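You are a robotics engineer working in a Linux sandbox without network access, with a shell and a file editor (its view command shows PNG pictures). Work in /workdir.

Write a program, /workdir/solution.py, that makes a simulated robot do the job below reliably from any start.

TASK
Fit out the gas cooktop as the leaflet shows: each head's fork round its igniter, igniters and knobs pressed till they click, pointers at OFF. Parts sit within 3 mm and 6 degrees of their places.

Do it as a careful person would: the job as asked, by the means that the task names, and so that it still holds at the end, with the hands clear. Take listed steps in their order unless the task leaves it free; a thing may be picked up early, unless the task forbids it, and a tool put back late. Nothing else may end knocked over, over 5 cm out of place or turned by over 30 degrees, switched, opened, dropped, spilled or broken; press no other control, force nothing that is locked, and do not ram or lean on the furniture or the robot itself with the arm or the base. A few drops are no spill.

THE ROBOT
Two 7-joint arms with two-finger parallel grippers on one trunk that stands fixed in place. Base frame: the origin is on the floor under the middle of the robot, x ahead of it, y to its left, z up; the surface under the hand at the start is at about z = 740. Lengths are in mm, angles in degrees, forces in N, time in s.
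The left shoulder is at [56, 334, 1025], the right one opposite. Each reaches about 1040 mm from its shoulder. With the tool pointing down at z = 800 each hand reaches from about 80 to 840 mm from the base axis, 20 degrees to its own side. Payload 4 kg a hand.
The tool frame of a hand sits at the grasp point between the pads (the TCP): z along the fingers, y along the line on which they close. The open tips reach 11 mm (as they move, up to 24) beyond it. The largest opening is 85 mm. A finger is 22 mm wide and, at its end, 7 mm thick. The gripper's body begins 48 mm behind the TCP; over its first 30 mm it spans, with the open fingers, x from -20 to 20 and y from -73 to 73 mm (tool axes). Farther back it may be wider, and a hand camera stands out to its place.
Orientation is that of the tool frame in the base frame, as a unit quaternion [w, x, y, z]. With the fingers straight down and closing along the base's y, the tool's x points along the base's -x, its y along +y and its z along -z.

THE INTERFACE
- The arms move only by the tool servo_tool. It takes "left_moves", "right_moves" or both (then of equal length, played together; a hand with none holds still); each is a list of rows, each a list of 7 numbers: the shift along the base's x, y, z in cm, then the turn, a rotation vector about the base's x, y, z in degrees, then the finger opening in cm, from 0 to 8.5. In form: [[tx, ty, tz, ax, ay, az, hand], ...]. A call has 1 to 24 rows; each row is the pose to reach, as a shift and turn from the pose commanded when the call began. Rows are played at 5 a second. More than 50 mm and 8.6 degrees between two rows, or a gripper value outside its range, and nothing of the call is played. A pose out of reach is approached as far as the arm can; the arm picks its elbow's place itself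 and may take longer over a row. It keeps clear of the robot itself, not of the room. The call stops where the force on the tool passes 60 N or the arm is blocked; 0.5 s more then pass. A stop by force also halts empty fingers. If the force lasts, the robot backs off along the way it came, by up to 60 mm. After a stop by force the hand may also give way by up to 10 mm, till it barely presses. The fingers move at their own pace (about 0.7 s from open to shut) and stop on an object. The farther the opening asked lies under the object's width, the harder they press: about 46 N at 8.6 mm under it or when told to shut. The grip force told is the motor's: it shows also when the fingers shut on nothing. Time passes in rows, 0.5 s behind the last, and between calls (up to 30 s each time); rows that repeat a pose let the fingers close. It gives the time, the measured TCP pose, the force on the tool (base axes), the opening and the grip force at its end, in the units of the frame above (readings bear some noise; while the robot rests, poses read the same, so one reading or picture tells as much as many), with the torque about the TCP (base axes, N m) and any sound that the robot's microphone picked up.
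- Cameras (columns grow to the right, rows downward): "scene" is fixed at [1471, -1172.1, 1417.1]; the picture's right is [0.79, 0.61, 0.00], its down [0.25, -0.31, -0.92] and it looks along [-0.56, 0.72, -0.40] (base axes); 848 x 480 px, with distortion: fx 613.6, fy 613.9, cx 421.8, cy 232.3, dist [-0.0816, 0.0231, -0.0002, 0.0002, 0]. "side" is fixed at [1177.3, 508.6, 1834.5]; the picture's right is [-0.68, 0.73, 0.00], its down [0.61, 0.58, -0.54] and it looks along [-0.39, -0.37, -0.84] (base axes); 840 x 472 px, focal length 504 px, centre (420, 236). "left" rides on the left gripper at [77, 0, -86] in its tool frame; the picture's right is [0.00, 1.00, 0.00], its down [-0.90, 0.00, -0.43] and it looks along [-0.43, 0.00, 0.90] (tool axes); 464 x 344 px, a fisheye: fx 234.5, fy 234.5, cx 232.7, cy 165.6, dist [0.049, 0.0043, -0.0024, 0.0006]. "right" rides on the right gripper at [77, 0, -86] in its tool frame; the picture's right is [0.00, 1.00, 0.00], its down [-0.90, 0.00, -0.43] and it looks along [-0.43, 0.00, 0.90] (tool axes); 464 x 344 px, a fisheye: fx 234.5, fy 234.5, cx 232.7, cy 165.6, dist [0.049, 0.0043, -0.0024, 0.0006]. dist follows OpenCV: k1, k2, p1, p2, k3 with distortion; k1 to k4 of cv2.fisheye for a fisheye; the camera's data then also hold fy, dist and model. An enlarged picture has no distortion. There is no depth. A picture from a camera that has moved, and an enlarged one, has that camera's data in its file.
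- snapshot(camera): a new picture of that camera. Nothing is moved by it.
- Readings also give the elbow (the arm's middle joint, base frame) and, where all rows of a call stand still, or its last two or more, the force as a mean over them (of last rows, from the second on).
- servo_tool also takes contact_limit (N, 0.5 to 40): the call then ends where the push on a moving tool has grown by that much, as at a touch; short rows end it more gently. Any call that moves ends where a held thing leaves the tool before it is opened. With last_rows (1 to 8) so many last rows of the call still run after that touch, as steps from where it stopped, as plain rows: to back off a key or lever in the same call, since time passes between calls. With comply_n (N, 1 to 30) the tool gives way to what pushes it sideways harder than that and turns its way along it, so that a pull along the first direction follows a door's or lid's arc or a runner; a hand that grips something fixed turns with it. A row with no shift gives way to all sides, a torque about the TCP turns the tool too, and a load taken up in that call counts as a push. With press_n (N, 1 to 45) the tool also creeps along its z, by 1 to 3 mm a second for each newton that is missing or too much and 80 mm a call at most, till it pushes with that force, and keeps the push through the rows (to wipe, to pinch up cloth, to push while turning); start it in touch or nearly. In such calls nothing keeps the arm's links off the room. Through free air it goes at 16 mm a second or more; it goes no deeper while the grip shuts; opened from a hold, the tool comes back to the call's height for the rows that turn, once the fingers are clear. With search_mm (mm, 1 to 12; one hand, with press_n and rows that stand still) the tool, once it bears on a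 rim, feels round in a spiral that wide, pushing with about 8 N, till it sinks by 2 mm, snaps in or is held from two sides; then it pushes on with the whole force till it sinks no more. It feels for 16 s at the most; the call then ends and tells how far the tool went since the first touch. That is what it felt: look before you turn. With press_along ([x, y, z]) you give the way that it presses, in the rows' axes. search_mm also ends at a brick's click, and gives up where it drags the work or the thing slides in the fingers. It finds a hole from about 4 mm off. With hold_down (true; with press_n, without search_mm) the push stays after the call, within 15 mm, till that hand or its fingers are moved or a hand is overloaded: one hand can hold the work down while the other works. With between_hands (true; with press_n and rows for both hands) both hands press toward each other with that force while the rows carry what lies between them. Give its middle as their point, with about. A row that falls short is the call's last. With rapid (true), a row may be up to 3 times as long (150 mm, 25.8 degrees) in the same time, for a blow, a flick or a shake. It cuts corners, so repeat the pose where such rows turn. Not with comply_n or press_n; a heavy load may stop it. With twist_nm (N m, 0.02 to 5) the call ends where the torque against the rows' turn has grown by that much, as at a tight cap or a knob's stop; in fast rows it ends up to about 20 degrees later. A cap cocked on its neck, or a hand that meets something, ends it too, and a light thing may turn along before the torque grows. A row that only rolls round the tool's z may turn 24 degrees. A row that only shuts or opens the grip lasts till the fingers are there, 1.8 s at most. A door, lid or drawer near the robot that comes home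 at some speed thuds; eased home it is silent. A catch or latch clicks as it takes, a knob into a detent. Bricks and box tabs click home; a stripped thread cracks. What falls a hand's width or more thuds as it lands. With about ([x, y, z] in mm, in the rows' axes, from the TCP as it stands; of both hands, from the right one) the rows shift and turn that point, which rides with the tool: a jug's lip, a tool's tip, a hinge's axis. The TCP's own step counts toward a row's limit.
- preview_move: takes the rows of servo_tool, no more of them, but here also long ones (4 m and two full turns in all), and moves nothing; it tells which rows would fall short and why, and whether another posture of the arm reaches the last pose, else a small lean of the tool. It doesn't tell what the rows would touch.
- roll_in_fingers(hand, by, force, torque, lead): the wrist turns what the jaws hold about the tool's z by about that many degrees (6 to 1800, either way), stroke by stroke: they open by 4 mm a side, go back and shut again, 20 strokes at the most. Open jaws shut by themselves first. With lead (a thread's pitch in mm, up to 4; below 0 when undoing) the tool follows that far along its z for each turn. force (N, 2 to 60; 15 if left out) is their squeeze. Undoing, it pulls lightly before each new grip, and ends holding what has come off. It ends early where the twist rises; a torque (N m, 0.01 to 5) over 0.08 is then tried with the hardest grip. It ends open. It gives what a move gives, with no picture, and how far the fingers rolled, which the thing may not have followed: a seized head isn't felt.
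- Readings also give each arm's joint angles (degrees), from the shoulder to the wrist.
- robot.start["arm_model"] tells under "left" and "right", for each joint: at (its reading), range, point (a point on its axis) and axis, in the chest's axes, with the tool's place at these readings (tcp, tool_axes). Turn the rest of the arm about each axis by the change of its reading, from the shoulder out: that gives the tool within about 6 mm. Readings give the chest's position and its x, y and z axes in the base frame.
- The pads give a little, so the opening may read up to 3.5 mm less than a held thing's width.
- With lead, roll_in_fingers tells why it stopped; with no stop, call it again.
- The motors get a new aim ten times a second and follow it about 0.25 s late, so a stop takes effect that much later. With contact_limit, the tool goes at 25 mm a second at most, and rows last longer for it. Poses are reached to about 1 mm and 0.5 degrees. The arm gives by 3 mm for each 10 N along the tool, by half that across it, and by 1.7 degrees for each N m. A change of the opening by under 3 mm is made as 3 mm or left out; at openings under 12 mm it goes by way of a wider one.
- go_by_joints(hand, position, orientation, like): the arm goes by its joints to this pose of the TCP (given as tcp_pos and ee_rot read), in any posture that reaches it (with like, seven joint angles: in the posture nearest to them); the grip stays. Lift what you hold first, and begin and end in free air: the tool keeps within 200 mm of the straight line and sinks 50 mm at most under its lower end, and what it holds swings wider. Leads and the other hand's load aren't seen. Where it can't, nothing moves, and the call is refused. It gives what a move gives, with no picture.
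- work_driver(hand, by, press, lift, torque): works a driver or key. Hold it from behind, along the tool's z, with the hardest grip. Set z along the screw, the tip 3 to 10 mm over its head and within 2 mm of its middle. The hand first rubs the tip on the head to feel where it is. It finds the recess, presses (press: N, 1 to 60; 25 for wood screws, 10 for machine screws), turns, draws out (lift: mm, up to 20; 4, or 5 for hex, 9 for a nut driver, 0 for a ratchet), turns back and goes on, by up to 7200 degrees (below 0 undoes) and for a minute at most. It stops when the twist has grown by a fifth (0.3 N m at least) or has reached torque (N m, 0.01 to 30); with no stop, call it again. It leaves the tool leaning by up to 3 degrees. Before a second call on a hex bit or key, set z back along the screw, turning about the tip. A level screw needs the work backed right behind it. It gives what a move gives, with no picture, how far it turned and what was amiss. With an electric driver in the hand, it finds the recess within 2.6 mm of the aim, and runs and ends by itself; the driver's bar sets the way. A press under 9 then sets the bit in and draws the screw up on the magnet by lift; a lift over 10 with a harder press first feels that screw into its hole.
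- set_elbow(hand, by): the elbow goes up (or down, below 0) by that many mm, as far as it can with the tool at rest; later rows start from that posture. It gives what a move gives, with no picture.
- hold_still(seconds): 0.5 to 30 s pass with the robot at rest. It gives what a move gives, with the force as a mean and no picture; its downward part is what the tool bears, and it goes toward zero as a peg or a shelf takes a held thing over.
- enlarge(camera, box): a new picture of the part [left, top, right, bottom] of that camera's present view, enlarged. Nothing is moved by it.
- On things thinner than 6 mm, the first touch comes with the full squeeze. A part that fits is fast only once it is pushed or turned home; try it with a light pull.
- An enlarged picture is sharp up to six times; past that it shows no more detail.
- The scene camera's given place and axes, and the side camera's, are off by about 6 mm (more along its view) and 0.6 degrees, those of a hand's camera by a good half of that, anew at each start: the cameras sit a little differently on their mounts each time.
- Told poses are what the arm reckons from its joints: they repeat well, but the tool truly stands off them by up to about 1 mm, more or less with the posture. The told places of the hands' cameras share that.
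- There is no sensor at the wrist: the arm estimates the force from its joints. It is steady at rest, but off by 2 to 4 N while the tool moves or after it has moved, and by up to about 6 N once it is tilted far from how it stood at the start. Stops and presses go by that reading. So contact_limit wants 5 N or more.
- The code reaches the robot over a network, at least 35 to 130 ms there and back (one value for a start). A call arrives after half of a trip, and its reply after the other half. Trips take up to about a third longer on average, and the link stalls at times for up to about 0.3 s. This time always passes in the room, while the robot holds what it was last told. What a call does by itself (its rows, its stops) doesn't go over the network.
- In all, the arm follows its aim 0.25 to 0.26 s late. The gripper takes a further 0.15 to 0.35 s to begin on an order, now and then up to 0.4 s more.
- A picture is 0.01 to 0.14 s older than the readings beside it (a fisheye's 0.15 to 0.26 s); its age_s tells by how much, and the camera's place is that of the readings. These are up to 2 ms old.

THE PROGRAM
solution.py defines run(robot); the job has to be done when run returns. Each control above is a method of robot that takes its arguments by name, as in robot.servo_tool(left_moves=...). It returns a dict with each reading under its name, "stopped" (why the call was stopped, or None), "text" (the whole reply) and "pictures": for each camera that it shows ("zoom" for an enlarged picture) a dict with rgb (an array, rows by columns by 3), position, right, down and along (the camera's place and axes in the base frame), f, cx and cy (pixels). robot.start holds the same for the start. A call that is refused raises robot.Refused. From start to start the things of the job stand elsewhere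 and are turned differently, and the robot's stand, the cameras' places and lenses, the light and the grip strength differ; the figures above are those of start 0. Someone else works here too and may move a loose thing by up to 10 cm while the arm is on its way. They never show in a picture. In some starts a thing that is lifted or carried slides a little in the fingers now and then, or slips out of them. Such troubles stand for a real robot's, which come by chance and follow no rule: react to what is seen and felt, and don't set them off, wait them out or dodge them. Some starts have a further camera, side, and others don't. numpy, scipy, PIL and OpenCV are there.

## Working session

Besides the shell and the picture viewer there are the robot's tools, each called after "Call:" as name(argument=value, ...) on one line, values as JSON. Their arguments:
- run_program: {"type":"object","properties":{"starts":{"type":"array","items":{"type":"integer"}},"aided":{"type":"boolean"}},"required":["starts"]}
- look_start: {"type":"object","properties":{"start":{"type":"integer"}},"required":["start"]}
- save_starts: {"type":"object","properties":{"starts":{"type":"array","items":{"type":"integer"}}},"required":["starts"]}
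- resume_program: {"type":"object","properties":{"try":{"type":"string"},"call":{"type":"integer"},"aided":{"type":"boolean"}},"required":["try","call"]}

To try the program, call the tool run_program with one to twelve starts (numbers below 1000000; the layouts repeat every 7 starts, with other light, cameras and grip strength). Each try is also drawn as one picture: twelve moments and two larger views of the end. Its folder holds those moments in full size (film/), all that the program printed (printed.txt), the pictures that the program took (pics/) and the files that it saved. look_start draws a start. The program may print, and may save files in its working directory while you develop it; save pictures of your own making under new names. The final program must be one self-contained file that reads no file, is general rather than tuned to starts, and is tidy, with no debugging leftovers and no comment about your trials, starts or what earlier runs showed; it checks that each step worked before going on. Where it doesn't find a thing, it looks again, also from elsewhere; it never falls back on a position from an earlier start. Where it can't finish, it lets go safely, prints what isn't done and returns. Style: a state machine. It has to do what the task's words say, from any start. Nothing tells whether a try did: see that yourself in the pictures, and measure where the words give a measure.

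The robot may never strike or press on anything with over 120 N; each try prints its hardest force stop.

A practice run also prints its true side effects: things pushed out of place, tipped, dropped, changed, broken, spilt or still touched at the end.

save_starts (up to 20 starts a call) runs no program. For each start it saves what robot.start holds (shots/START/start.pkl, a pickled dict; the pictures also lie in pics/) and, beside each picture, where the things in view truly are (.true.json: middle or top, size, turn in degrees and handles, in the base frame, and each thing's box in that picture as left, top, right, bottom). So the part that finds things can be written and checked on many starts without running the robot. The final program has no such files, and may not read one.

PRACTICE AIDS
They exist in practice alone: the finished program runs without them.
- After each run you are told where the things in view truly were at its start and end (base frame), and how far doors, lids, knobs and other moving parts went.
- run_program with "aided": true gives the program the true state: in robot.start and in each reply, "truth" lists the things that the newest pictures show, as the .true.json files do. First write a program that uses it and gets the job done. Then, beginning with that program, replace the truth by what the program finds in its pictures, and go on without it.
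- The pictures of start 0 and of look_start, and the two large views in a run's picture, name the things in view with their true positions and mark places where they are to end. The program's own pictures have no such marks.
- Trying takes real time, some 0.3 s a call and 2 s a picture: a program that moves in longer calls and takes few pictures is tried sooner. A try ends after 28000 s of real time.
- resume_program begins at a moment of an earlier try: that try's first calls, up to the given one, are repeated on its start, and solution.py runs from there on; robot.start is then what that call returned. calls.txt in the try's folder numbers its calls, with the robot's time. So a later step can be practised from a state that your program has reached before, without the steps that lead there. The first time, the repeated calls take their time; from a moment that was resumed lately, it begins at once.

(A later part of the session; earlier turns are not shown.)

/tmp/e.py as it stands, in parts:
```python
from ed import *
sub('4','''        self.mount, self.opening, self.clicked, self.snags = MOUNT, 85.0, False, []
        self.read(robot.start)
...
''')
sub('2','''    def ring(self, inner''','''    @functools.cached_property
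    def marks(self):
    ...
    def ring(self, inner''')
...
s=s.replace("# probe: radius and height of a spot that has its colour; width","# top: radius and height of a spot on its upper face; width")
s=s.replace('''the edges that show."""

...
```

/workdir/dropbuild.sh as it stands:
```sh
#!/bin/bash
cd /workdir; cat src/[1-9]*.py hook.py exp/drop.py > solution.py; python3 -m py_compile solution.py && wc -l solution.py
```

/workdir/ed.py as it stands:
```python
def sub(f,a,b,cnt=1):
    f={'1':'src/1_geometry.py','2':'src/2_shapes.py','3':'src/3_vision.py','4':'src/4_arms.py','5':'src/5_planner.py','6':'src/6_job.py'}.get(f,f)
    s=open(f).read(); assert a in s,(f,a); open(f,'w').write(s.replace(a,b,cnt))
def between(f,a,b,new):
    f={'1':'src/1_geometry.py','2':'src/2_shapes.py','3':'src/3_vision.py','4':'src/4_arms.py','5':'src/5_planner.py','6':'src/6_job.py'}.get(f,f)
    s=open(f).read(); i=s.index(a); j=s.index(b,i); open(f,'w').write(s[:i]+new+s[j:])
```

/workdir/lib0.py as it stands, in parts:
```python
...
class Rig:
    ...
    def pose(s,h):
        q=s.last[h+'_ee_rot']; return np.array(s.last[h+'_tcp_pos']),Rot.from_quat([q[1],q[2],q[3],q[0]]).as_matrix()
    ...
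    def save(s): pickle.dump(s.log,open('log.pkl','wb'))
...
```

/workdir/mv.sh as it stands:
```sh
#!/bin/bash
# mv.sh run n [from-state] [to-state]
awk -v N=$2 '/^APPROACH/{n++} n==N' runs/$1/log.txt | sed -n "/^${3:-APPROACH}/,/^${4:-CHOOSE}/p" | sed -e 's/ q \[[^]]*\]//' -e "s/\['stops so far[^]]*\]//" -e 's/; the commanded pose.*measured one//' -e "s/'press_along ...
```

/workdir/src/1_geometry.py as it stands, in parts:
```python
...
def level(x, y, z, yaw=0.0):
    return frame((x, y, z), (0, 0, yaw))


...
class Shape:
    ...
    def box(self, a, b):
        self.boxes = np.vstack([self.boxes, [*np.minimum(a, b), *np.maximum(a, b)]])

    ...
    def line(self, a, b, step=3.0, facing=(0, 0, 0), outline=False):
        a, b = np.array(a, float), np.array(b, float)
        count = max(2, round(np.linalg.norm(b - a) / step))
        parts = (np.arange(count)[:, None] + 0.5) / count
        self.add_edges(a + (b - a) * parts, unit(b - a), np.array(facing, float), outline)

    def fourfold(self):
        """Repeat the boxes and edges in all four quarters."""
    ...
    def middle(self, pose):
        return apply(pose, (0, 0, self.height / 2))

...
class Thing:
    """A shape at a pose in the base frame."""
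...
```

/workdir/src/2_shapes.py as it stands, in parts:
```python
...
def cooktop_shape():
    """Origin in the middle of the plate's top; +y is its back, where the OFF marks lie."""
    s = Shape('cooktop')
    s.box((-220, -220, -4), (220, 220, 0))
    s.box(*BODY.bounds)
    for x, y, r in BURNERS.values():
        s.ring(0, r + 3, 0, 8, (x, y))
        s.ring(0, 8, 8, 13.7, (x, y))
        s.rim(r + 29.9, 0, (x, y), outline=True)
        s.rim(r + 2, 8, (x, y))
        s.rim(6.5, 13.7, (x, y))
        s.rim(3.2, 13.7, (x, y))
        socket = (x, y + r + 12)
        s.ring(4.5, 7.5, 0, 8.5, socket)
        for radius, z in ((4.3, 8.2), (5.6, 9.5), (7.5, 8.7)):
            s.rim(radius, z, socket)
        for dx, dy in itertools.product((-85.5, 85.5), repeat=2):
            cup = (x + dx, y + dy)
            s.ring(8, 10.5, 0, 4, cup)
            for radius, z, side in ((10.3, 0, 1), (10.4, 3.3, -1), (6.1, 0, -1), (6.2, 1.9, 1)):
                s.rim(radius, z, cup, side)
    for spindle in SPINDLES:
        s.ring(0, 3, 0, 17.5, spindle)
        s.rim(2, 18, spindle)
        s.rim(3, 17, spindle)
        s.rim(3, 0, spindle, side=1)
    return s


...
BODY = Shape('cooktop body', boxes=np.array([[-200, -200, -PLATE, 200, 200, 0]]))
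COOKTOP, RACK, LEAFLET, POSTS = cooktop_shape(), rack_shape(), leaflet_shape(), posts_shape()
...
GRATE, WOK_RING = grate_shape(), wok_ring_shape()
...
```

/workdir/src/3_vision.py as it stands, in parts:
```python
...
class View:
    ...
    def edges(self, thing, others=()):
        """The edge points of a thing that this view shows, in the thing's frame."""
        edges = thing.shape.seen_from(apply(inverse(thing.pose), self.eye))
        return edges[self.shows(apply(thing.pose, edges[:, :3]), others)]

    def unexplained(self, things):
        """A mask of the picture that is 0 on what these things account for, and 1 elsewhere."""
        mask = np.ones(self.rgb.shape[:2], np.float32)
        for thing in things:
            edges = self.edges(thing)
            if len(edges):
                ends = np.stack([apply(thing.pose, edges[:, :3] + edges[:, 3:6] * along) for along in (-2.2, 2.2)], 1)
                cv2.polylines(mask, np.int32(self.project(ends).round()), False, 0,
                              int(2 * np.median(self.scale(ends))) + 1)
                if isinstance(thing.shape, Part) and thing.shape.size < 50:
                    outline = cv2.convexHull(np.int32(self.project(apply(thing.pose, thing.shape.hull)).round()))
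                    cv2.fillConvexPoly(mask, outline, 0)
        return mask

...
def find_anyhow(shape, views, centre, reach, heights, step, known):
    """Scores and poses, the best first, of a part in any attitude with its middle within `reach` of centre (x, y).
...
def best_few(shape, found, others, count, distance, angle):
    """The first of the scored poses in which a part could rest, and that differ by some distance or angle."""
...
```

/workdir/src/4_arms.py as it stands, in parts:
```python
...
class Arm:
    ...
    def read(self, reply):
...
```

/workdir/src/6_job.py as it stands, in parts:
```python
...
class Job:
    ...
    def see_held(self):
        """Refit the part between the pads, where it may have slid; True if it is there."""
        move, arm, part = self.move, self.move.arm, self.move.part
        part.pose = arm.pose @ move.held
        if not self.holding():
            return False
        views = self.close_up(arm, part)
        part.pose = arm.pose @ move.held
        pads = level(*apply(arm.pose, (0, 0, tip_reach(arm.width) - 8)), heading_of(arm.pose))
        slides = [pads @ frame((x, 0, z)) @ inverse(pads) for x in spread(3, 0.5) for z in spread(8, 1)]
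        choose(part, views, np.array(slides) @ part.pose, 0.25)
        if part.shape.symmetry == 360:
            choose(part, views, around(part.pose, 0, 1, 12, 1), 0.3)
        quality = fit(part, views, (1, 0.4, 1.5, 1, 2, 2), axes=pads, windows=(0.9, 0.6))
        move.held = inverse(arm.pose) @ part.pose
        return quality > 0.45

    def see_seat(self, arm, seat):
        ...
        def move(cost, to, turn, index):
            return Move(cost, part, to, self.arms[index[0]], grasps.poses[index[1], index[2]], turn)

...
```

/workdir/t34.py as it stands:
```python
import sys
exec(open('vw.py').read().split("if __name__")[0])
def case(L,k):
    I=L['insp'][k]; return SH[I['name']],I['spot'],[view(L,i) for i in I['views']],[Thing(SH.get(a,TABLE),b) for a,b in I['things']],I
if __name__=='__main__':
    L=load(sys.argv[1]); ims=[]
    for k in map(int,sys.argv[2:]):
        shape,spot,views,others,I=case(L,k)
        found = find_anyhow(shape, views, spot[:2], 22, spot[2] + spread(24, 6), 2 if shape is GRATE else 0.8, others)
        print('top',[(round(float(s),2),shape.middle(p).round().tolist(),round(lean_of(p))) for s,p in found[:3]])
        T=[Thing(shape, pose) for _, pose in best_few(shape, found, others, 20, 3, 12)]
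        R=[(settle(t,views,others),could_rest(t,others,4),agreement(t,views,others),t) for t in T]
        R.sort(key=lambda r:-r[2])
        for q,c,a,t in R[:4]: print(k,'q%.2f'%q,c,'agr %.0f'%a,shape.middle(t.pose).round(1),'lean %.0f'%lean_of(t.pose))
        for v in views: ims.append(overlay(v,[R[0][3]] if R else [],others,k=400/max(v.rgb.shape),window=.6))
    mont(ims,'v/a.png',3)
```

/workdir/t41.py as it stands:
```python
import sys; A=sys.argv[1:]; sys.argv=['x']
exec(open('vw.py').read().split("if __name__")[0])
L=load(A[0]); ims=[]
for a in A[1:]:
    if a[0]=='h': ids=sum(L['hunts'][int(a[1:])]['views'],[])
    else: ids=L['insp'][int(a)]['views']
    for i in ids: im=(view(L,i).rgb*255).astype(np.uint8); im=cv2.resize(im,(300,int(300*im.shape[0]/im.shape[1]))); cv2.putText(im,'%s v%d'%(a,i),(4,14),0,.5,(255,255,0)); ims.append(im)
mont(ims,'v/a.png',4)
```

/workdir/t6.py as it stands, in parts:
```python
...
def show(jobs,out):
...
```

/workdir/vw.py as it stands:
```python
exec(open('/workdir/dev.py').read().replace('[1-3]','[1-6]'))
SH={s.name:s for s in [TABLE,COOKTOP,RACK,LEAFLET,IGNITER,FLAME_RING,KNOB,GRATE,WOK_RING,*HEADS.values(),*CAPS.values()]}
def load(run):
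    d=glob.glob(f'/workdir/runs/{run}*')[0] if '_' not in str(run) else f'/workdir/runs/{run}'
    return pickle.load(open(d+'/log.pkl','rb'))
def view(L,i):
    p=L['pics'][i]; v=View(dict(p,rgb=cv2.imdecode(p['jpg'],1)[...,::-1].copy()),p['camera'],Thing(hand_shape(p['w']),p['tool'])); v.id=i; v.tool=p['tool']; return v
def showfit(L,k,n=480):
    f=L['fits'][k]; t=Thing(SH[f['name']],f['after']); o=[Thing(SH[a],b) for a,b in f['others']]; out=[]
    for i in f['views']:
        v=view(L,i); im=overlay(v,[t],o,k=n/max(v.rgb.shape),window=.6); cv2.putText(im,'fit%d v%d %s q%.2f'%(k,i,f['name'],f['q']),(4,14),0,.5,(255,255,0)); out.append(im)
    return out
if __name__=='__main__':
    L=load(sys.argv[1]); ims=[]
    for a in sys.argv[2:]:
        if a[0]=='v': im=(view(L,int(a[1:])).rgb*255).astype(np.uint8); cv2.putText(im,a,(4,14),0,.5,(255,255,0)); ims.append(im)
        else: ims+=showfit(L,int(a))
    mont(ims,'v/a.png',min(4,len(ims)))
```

```bash
cd /workdir && python3 - <<'E'
s=open('/tmp/e.py').read(); i=s.index("sub('2','''    def ring(self, inner'''")
s='from ed import *\n'+s[i:].replace("sub('2','''    def ring","sub('1','''    def ring")
s=s.replace("""s=s.replace('''the edges that show.""","""sub('1','''the edges that show.""")
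exec(s)
E
grep -n "colour\|probe\|dark" src/*.py | cut -c1-140; python3 t41.py 020_start42 h2 3; cp v/a.png v/b.png;  python3 t34.py 020_start42 3; cp v/a.png v/c.png; python3 t34.py 020_start44 0; python3 -c "
from PIL import Image
I=[Image.open('v/%s.png'%n) for n in 'bca']; W=max(i.width for i in I); o=Image.new('RGB',(W,sum(i.height for i in I))); y=0
for i in I: o.paste(i,(0,y)); y+=i.height
o.save('v/a.png')"
```

```text
src/1_geometry.py:108:    dark = False
src/2_shapes.py:98:    s = Part(size + ' cap', dark=True, top=(r / 2, 13), size=r, height=13, width=2 * r, low=3, bands=[8])
src/2_shapes.py:125:    s = Part('grate', dark=True, top=(55, 52), size=128, height=52, width=8, low=39, symmetry=90,
src/2_shapes.py:144:    s = Part('wok ring', dark=True, top=(56, 24), size=58, height=24, width=8, low=8.5, symmetry=90,
src/4_arms.py:137:    def probe(self):
src/6_job.py:164:        for remedy in (lambda: arm.press(8), arm.probe):
src/6_job.py:206:                and (not shape.dark or views[0].brightness(thing) < 0.55)
top [(6.74, [772.0, 277.0, 761.0], 90), (6.74, [772.0, 277.0, 761.0], 90), (6.61, [771.0, 277.0, 761.0], 100)]
top [(7.74, [799.0, 276.0, 758.0], 90), (7.74, [799.0, 276.0, 764.0], 80), (7.61, [800.0, 276.0, 758.0], 80)]Traceback (most recent call last):
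  File "/workdir/t34.py", line 14, in <module>
    for q,c,a,t in R[:4]: print(k,'q%.2f'%q,c,'agr %.0f'%a,shape.middle(t.pose).round(1),'lean %.0f'%lean_of(t.pose))
                                  ~~~~~~~^~
TypeError: must be real number, not Thing
Traceback (most recent call last):
  File "/workdir/t34.py", line 14, in <module>
    for q,c,a,t in R[:4]: print(k,'q%.2f'%q,c,'agr %.0f'%a,shape.middle(t.pose).round(1),'lean %.0f'%lean_of(t.pose))
                                  ~~~~~~~^~
TypeError: must be real number, not Thing
```

View /workdir/v/a.png

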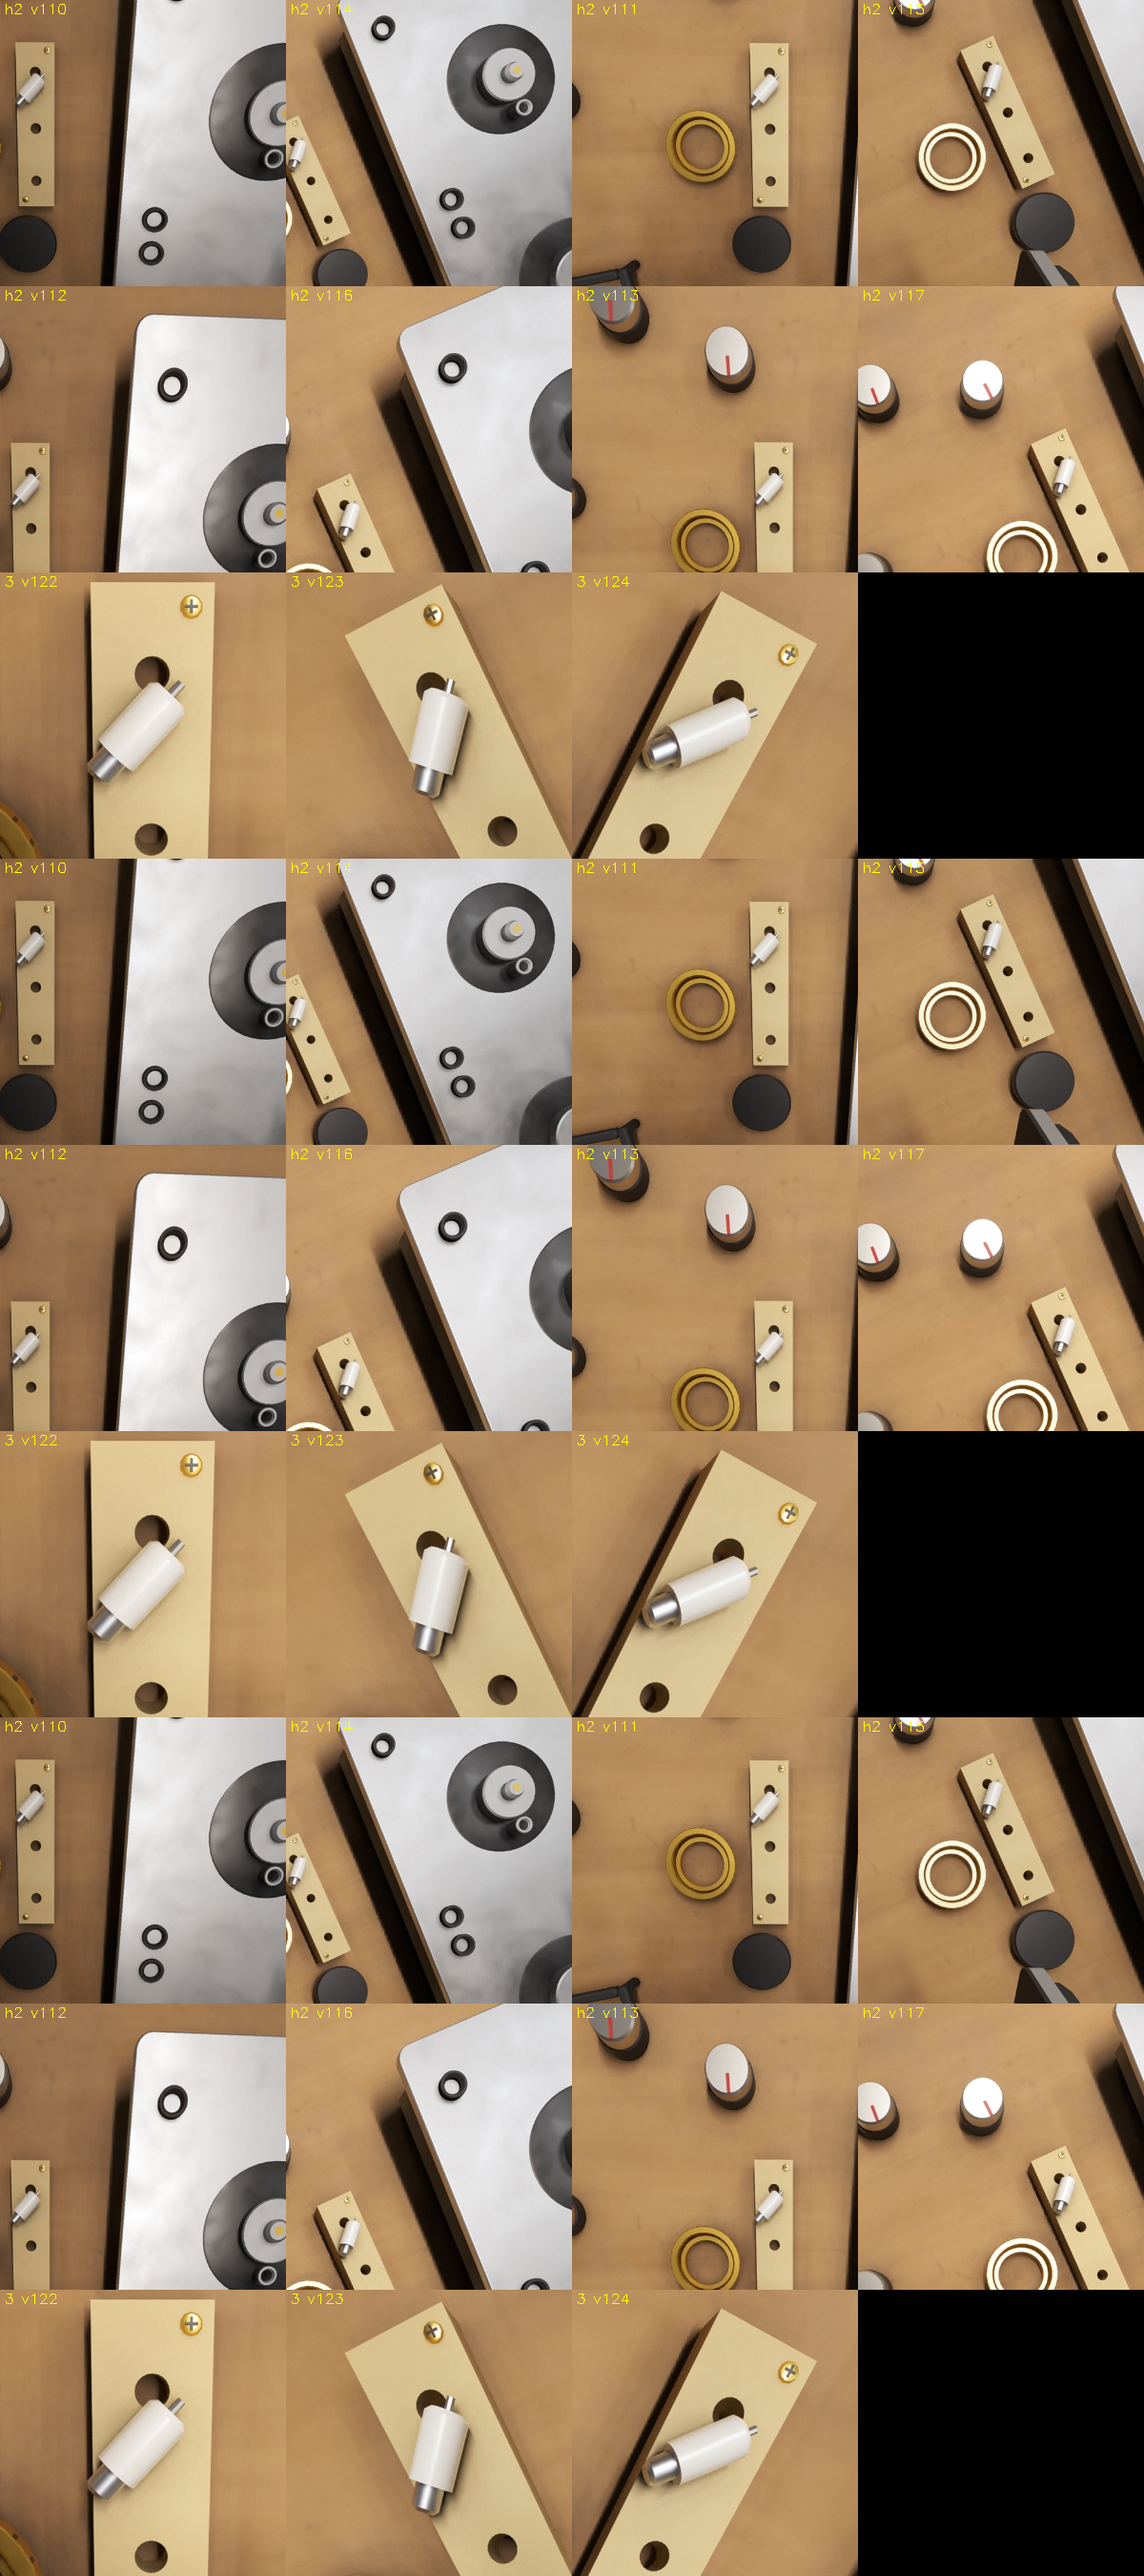

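```bash
cd /workdir && sed -i "s/R=\[(settle(t,views,others),could_rest/R=[(float(convincing(settle(t,views,others),views,others)),could_rest/" t34.py; f(){ W=220 ./mv.sh $1 $2 ${3:-APPROACH} ${4:-HUNT} | sed -e 's/ el \[[^]]*\]//' -e 's/the force on the tool changed.*/touch/' | cut -c1-150 | tail -${5:-12}; }; f 020_start46 5; f 020_start47 5;  f 020_start43 3 APPROACH HUNT 16; f 020_start43 4
```

```text
 #141 227.4 l n1 [779.3 276.7 782.2] h-5 t15 err [0.1 0.4 0.2] 0.1 F [-0.2, 1.3, 2.6] w 12.5 38.5 
 #142 229.5 l n8 [779.6 275.9 799.7] h-5 t15 err [ 0.1 -0.5 -1. ] 0.1 F [0.0, 1.2, -0.8] w 12.5 38.4 
 fit142 igniter v[81] q0.97 [785. 275.8 765. 90. 0.1] | vs truth [-1. 0.8 0.5] yaw -0.0 tilt 0
 held True [-0.13 -1.95 2.61 -0.08 -0.04 0.01]
CARRY t=230 real=419
DROP igniter from [752. 194. 810. 82. 0.]
 held False [-0.13 -1.95 2.61 -0.08 -0.04 0.01]
PUT_BACK t=232 real=421
 #145 232.8 l n1 [724.1 139.2 855.2] h-18 t15 err [ 0. -0.8 0.2] 0.5 F [0.8, 1.1, -0.6] w 21.6 0.1 
 #146 234.5 l n6 [724. 139.3 925.1] h-18 t15 err [-0.1 0.1 -0.1] 0.0 F [3.0, 1.8, -2.1] w 22.1 0.1 
 FORGET igniter [730. 138. 821. 77. 0.]
HUNT t=234 real=423
 #190 348.8 l n1 [780.3 275.4 781.3] h-5 t15 err [-0.1 0. 0.2] 0.0 F [-0.4, 0.9, 0.0] w 12.3 51.1 
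 #191 351.0 l n8 [779.6 275.3 799.3] h-5 t15 err [-0.3 0. -1. ] 0.2 F [0.3, 1.8, -1.6] w 12.3 50.7 
 fit143 igniter v[95] q0.98 [783.7 274.6 764. 90.1 0.2] | vs truth [-0.3 -0.3 -1.5] yaw 0.1 tilt 0
 held True [ 0.01 -0.3 2.24 0.02 -0.08 -0.07]
CARRY t=351 real=584
DROP igniter from [756. 186. 809. 82. 0.]
 held False [ 0.01 -0.3 2.24 0.02 -0.08 -0.07]
PUT_BACK t=353 real=586
 #194 354.6 l n1 [733.5 127.1 854.6] h-19 t15 err [ 0.2 0.5 -0.5] 0.2 F [-0.7, 1.5, -2.1] w 21.6 0.0 
 #195 356.4 l n6 [733.3 127.3 924.9] h-19 t15 err [-0.2 0.2 0.3] 0.0 F [-1.0, 1.7, -2.8] w 21.6 0.0 
 FORGET igniter [738. 125. 821. 76. 0.]
HUNT t=356 real=588
 #151 284.6 l n30 [775. 49.2 846.6] h-60 t35 err [ 0.3 -0. 0.5] 0.3 F [-0.3, -0.4, 0.2] w 12.3 50.4 
 #152 287.6 l n12 [774.8 49.5 841.6] h-60 t61 err [ 0.1 0.3 -0.6] 0.3 F [0.1, -0.3, 1.2] w 12.3 51.3 
 fit117 igniter v[87] q0.40 [786.1 30.8 812.9 170.1 0.2] | vs truth [ 2. 0.8 -2.6] yaw 0.1 tilt 1
 held False [ 0.59 -0.27 -0.4 -0.49 -1.33 -0.01]
PUT_BACK t=288 real=511
 #154 290.4 l n9 [774.8 49. 859.1] h-60 t35 err [-0.2 -0.5 1.7] 0.1 F [0.9, -0.3, 1.7] w 12.3 50.5 
 #156 297.6 l n30 [764. 190.9 856.9] h37 t17 err [ 0.2 0.6 -0.5] 0.2 F [1.8, 1.1, 1.7] w 12.3 50.9 
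 #158 304.7 l n30 [752. 330.8 858.2] h134 t0 err [-0.6 -0.2 0.8] 0.2 F [0.8, -0.9, 1.2] w 12.3 50.9 
 #159 308.3 l n15 [752.6 330.8 797.1] h134 t28 err [ 0. -0.2 -0.3] 0.1 F [0.9, -0.1, 0.7] w 12.0 50.4 
 #160 309.6 l n4 [752.8 330.8 786.2] h134 t28 err [ 0.2 -0.2 -0.2] 0.1 F [0.6, 0.0, 0.2] w 12.0 50.8 
 #161 311.0 l n4 [752.7 331. 778.4] h134 t28 err [ 0.1 0. -0. ] 0.1 F [0.8, 0.5, 0.7] w 12.0 50.6 
 #162 312.7 l n6 {cl: 8} [752.9 331.3 767.2] h134 t28 err [0.3 0.3 1.3] 0.5 F [-1.1, -0.1, 3.4] w 12.0 50.9 
 #163 313.9 l n1 [752.2 331. 765.6] h134 t28 err [-0.7 -0.3 -1.6] 0.2 F [1.9, -0.1, 1.5] w 22.0 0.2 
 #164 315.6 l n6 [752.4 330.8 835.9] h134 t28 err [ 0.2 -0.2 0.3] 0.2 F [0.2, 0.4, 0.8] w 22.0 0.0 
 FORGET igniter [772. 312. 745. 5. 89.]
HUNT t=316 real=536
 #204 418.2 l n4 [774.3 50.2 817.3] h-60 t61 err [0.1 0.1 0.5] 0.3 F [-0.5, 0.5, -0.6] w 12.0 50.5 
 fit127 igniter v[104] q0.46 [785.5 30.8 788.8 166.3 0.5] | vs truth [ 1.5 1.7 -1.7] yaw -1.7 tilt 0
 held True [-0.41 0.22 0.21 -0.97 -0.76 0.15]
SEAT_PART t=418 real=685
 #206 419.6 l n4 {cl: 8} [774.3 49.9 812. ] h-61 t62 err [ 0.1 -0.3 1.6] 0.6 F [-0.3, -1.2, 1.1] w 12.0 50.8 
RELEASE t=420 real=687
 #207 420.7 l n1 [774.2 49.9 811.8] h-61 t62 err [-0.1 0. -0.2] 0.0 F [-0.1, -0.6, -0.1] w 22.0 0.0 
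 #208 422.9 l n8 [774.5 50. 881.7] h-61 t61 err [ 0.3 0.1 -0.1] 0.4 F [0.1, -0.2, -0.3] w 22.0 0.0 
CHECK t=423 real=688
 fit128 igniter v[105] q0.36 [784.7 31.6 784.9 166.2 0.6] | vs truth [ 0.6 2.7 -1.6] yaw -1.8 tilt 0
 FORGET igniter [785. 32. 785. 166. 1.]
HUNT t=423 real=689
```

```bash
cd /workdir && f(){ W=220 ./mv.sh $1 $2 ${3:-APPROACH} ${4:-HUNT} | sed -e 's/ el \[[^]]*\]//' -e 's/the force on the tool changed.*/touch/' | cut -c1-150 | tail -${5:-12}; }; f 020_start46 6; grep -E "INSPECT" runs/020_start46/log.txt | tr -s ' '| cut -c1-150; f 020_start47 6;  grep -E "INSPECT" runs/020_start47/log.txt | tr -s ' '| cut -c1-150
```

```text
APPROACH t=268 real=519 relay / igniter / left lean 51 cost 2.6
 #164 281.7 l n15 [773.2 253.8 845.1] h63 t6 err [ 0. -0.3 0.8] 0.2 F [0.1, -0.8, -2.5] w 22.1 0.0 
 fit143 igniter v[94] q0.96 [768. 236.6 743. -0.7 50.7] | vs truth [-0.2 1.4 0.5] yaw 1.3 tilt 51
GRASP t=282 real=526
 #166 283.6 l n6 [773.2 253.7 806.5] h63 t6 err [-0. -0.3 1.5] 0.2 F [1.2, 2.5, -1.1] w 22.1 0.0 
 #167 284.9 l n4 [773.8 254.1 794.2] h63 t6 err [ 0.6 0.1 -0.8] 0.3 F [2.1, 2.8, -1.8] w 22.1 0.1 
 #168 286.8 l n6 {cl: 8} [773. 253.6 781.6] h63 t6 err [-0.2 -0.4 7.6] 0.2 F [1.3, 2.3, -0.8] w 22.1 0.7 stopped in row 6 (left hand): touch
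PUT_BACK t=287 real=528
 #169 287.5 l n1 [773.2 253.6 781.6] h63 t6 err [0.2 0. 0. ] 0.1 F [1.8, 2.3, -1.5] w 22.1 0.1 
 #170 289.3 l n6 [773.4 254.1 851.9] h63 t6 err [0.2 0.5 0.3] 0.0 F [2.5, 1.5, -2.4] w 22.1 0.1 
 FORGET igniter [768. 237. 743. -1. 51.]
HUNT t=289 real=530
 INSPECT0 igniter [772. 247. 754.] v [91, 92, 93] True [768. 236.7 743.3 -0.7 50.7] | vs truth [-0.2 1.5 0.8] yaw 1.3 tilt 51
 INSPECT1 igniter [789. 272. 745.] v [104, 105, 106] False
 INSPECT2 igniter [773. 248. 754.] v [107, 108, 109] True [768. 236.8 743.6 -0.6 50.4] | vs truth [-0.3 1.6 1.1] yaw 1.4 tilt 51
 #214 406.6 l n34 [762.4 264.5 842.6] h87 t7 err [0.5 1.1 1.8] 0.2 F [-0.4, 0.8, -2.0] w 21.3 0.1 
 #215 408.8 l n8 [762.2 263.1 840.2] h87 t16 err [ 0.3 -0.3 -0.6] 0.3 F [0.2, 0.8, -1.6] w 21.3 0.1 
 fit144 igniter v[108] q0.74 [764.6 231.1 742.8 -1.3 64.6] | vs truth [-0.5 1. -0.1] yaw -0.3 tilt 65
GRASP t=409 real=676
 #217 410.7 l n6 [761.9 264.5 803.3] h87 t16 err [-0.8 0.6 1.1] 0.3 F [0.6, 1.0, -0.2] w 21.3 0.2 
 #218 412.1 l n4 [762.8 264.3 792.5] h87 t16 err [0.1 0.4 0.3] 0.3 F [-0.4, 0.4, -1.1] w 21.3 0.0 
 #219 413.8 l n6 {cl: 8} [763.2 263.8 782.6] h87 t16 err [ 0.5 -0.1 11.4] 0.1 F [0.2, 1.6, 0.1] w 21.3 0.1 stopped in row 5 (left hand): touch
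PUT_BACK t=414 real=678
 #220 414.6 l n1 [762.5 264. 782.6] h87 t16 err [-0.7 0.2 0. ] 0.1 F [0.4, 0.9, -1.0] w 21.3 0.0 
 #221 416.3 l n6 [763.2 263.8 852.4] h87 t16 err [ 0.7 -0.2 -0.2] 0.0 F [1.0, 1.4, -2.2] w 21.3 0.1 
 FORGET igniter [765. 231. 743. -1. 65.]
HUNT t=416 real=679
 INSPECT0 igniter [580. 149. 791.] v [72, 73, 74] True [594. 158.7 790. 1.5 88.7] | vs truth [-0.9 -1.2 -1.6] yaw -1.5 tilt 90
 INSPECT1 igniter [762. 244. 755.] v [105, 106, 107] True [763.9 230.6 742.5 -1.3 64.6] | vs truth [-1.2 0.5 -0.4] yaw -0.3 tilt 65
 INSPECT2 igniter [763. 245. 755.] v [118, 119, 120] True [764.2 231.1 741.1 4.8 63.4] | vs truth [-0.9 0.8 -1.5] yaw 0.8 tilt 65
```

```bash
cd /workdir && cat > /tmp/e.py <<'E'
from ed import *
sub('3','''            edges = self.edges(thing)
            if len(edges):
                ends =''','''            edges = np.vstack([self.edges(thing), self.edges(Thing(thing.shape.marks, thing.pose))])
            if len(edges):
                ends =''')
sub('2','''    s.box(*BODY.bounds)
''','''    s.box(*BODY.bounds)
    for z in (0, -4):
        s.marks.line((220, -210, z), (220, 210, z), step=4)
    s.marks.fourfold()
''')
sub('6',"        return quality > 0.45\n","        return quality > (0.45 if move.seat in self.seats else 0.3)\n")
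E
python3 /tmp/e.py; cat > t42.py <<'E'
import sys; A=sys.argv[1:]; sys.argv=['x']
exec(open('vw.py').read().split("if __name__")[0])
for run in A:
    L=load(run)
    for n,H in enumerate(L['hunts'] or []):
        if H['insp']>=len(L['insp']): continue
        nxt=L['hunts'][n+1]['insp'] if n+1<len(L['hunts']) else 999
        I=[i for i in L['insp'][H['insp']:nxt] if i['pose'] is not None]
        extra={('020_start42',2):(772,277,761),('020_start44',0):(799,276,761)}.get((run,n))
        if not I and not extra: continue
        shape=SH[(I or L['insp'][H['insp']:])[0]['name']]; true=np.array(extra) if extra else shape.middle(I[0]['pose'])
        others=[Thing(SH[a],b) for a,b in H['things']]; z=others[0].pose[2,3]
        if not any(o.shape is RACK for o in others): others.append(Thing(RACK,level(740,275,z)))
        found=[]; t0=time.time(); reach,step=(120,2) if shape is GRATE else (60,1.25)
        for tile,ids in zip(H['tiles'],H['views']):
            if ids: found+=best_few(shape,find_anyhow(shape,[view(L,i) for i in ids],tile[:2],reach,z+np.arange(5,115,9),step,others),others,4,25,180)
        found.sort(key=lambda f:-f[0]); F=best_few(shape,found,others,6,25,180); ok=[np.linalg.norm((shape.middle(p)-true)[:2])<20 for s,p in F]
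        print(run[-2:],n,shape.name,true.round(),' '.join(('*%.1f*' if o else '%.1f')%s for (s,p),o in zip(F,ok)),'| rival',[shape.middle(p).round().tolist() for (s,p),o in zip(F,ok) if not o][:2],'%.0fs'%(time.time()-t0),flush=True)
E
(python3 t42.py 020_start42 020_start44 020_start46 020_start47 > /tmp/a.txt 2>&1 & python3 t42.py 020_start43 020_start48 >/tmp/b.txt 2>&1; wait); cat /tmp/a.txt /tmp/b.txt | cut -c1-170
```

```text
42 0 igniter [727. 173. 793.] *4.5* 2.9 2.7 2.7 2.4 2.4 | rival [[798.0, 200.0, 746.0], [742.0, 202.0, 746.0]] 8s
42 1 igniter [527. -87. 804.] *4.5* 3.2 2.9 2.7 2.7 2.7 | rival [[399.0, -160.0, 791.0], [574.0, -115.0, 800.0]] 8s
42 2 igniter [772 277 761] *4.4* 3.5 2.7 2.4 2.3 2.2 | rival [[846.0, 198.0, 746.0], [821.0, 206.0, 800.0]] 10s
44 0 igniter [799 276 761] *5.1* 2.6 2.4 2.3 2.3 2.2 | rival [[842.0, 213.0, 752.0], [762.0, 211.0, 743.0]] 9s
44 5 medium cap [621. 347. 746.] *15.0* *7.9* 6.2 4.8 4.8 4.7 | rival [[694.0, 367.0, 743.0], [653.0, 217.0, 788.0]] 15s
46 0 igniter [773. 249. 754.] *4.5* *2.4* 2.4 1.9 1.6 1.6 | rival [[766.0, 108.0, 799.0], [677.0, 258.0, 754.0]] 10s
46 1 igniter [773. 249. 754.] *4.8* 2.8 2.7 2.6 2.3 2.3 | rival [[859.0, 230.0, 745.0], [793.0, 301.0, 745.0]] 8s
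47 0 igniter [580. 150. 790.] *4.6* *4.0* 3.1 2.6 2.5 2.5 | rival [[427.0, -3.0, 773.0], [425.0, 96.0, 809.0]] 8s
47 1 igniter [764. 245. 750.] *5.0* 2.6 2.6 2.0 1.9 1.7 | rival [[741.0, 210.0, 800.0], [779.0, 92.0, 791.0]] 8s
47 2 igniter [764. 246. 749.] *6.0* 2.5 2.5 2.3 2.2 2.1 | rival [[764.0, 208.0, 782.0], [824.0, 207.0, 782.0]] 8s
43 0 igniter [760. 322. 746.] *5.0* 3.1 2.9 2.9 2.7 2.7 | rival [[737.0, 263.0, 771.0], [754.0, 130.0, 789.0]] 8s
43 1 knob [776. 450. 752.] *10.5* *7.0* | rival [] 10s
43 2 igniter [759. 323. 746.] *6.0* 3.0 2.8 2.8 2.7 2.7 | rival [[681.0, 287.0, 753.0], [732.0, 254.0, 771.0]] 10s
43 3 igniter [783.  29. 803.] *3.2* 2.5 2.1 1.9 1.8 1.7 | rival [[746.0, 115.0, 789.0], [743.0, 89.0, 807.0]] 8s
43 4 igniter [703. 277. 772.] *5.1* 3.0 2.9 2.8 2.7 2.6 | rival [[785.0, 275.0, 744.0], [784.0, 300.0, 762.0]] 10s
43 5 igniter [ 722. -108.  803.] *4.1* 2.2 2.0 1.9 1.8 1.8 | rival [[842.0, -158.0, 789.0], [842.0, -37.0, 789.0]] 9s
43 6 igniter [ 724. -110.  804.] *3.6* 2.2 2.1 1.9 1.8 1.8 | rival [[843.0, -158.0, 789.0], [843.0, -37.0, 789.0]] 9s
43 7 igniter [766. 353. 745.] *6.3* *5.1* 2.4 2.4 2.4 2.3 | rival [[850.0, 460.0, 753.0], [775.0, 248.0, 753.0]] 8s
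48 0 igniter [722. 111. 801.] *4.6* *3.4* 2.6 2.5 2.4 2.4 | rival [[693.0, 11.0, 797.0], [665.0, 9.0, 788.0]] 7s
```

```bash
cd /workdir && (for i in 0 1 2 3; do python3 t12.py $i 2>&1 | tail -1; done > /tmp/a.txt & for i in 4 5 6; do python3 t12.py $i 2>&1 | tail -1; done > /tmp/b.txt; wait); cat /tmp/a.txt /tmp/b.txt; ./dropbuild.sh; cp -r src old/src_021
```

```text
[] 18 moves, least room 47, 15s
[] 18 moves, least room 30, 14s
[] 18 moves, least room 47, 14s
[] 19 moves, least room 28, 14s
[] 20 moves, least room 38, 14s
[] 19 moves, least room 42, 15s
[] 19 moves, least room 35, 22s
1968 solution.py
```

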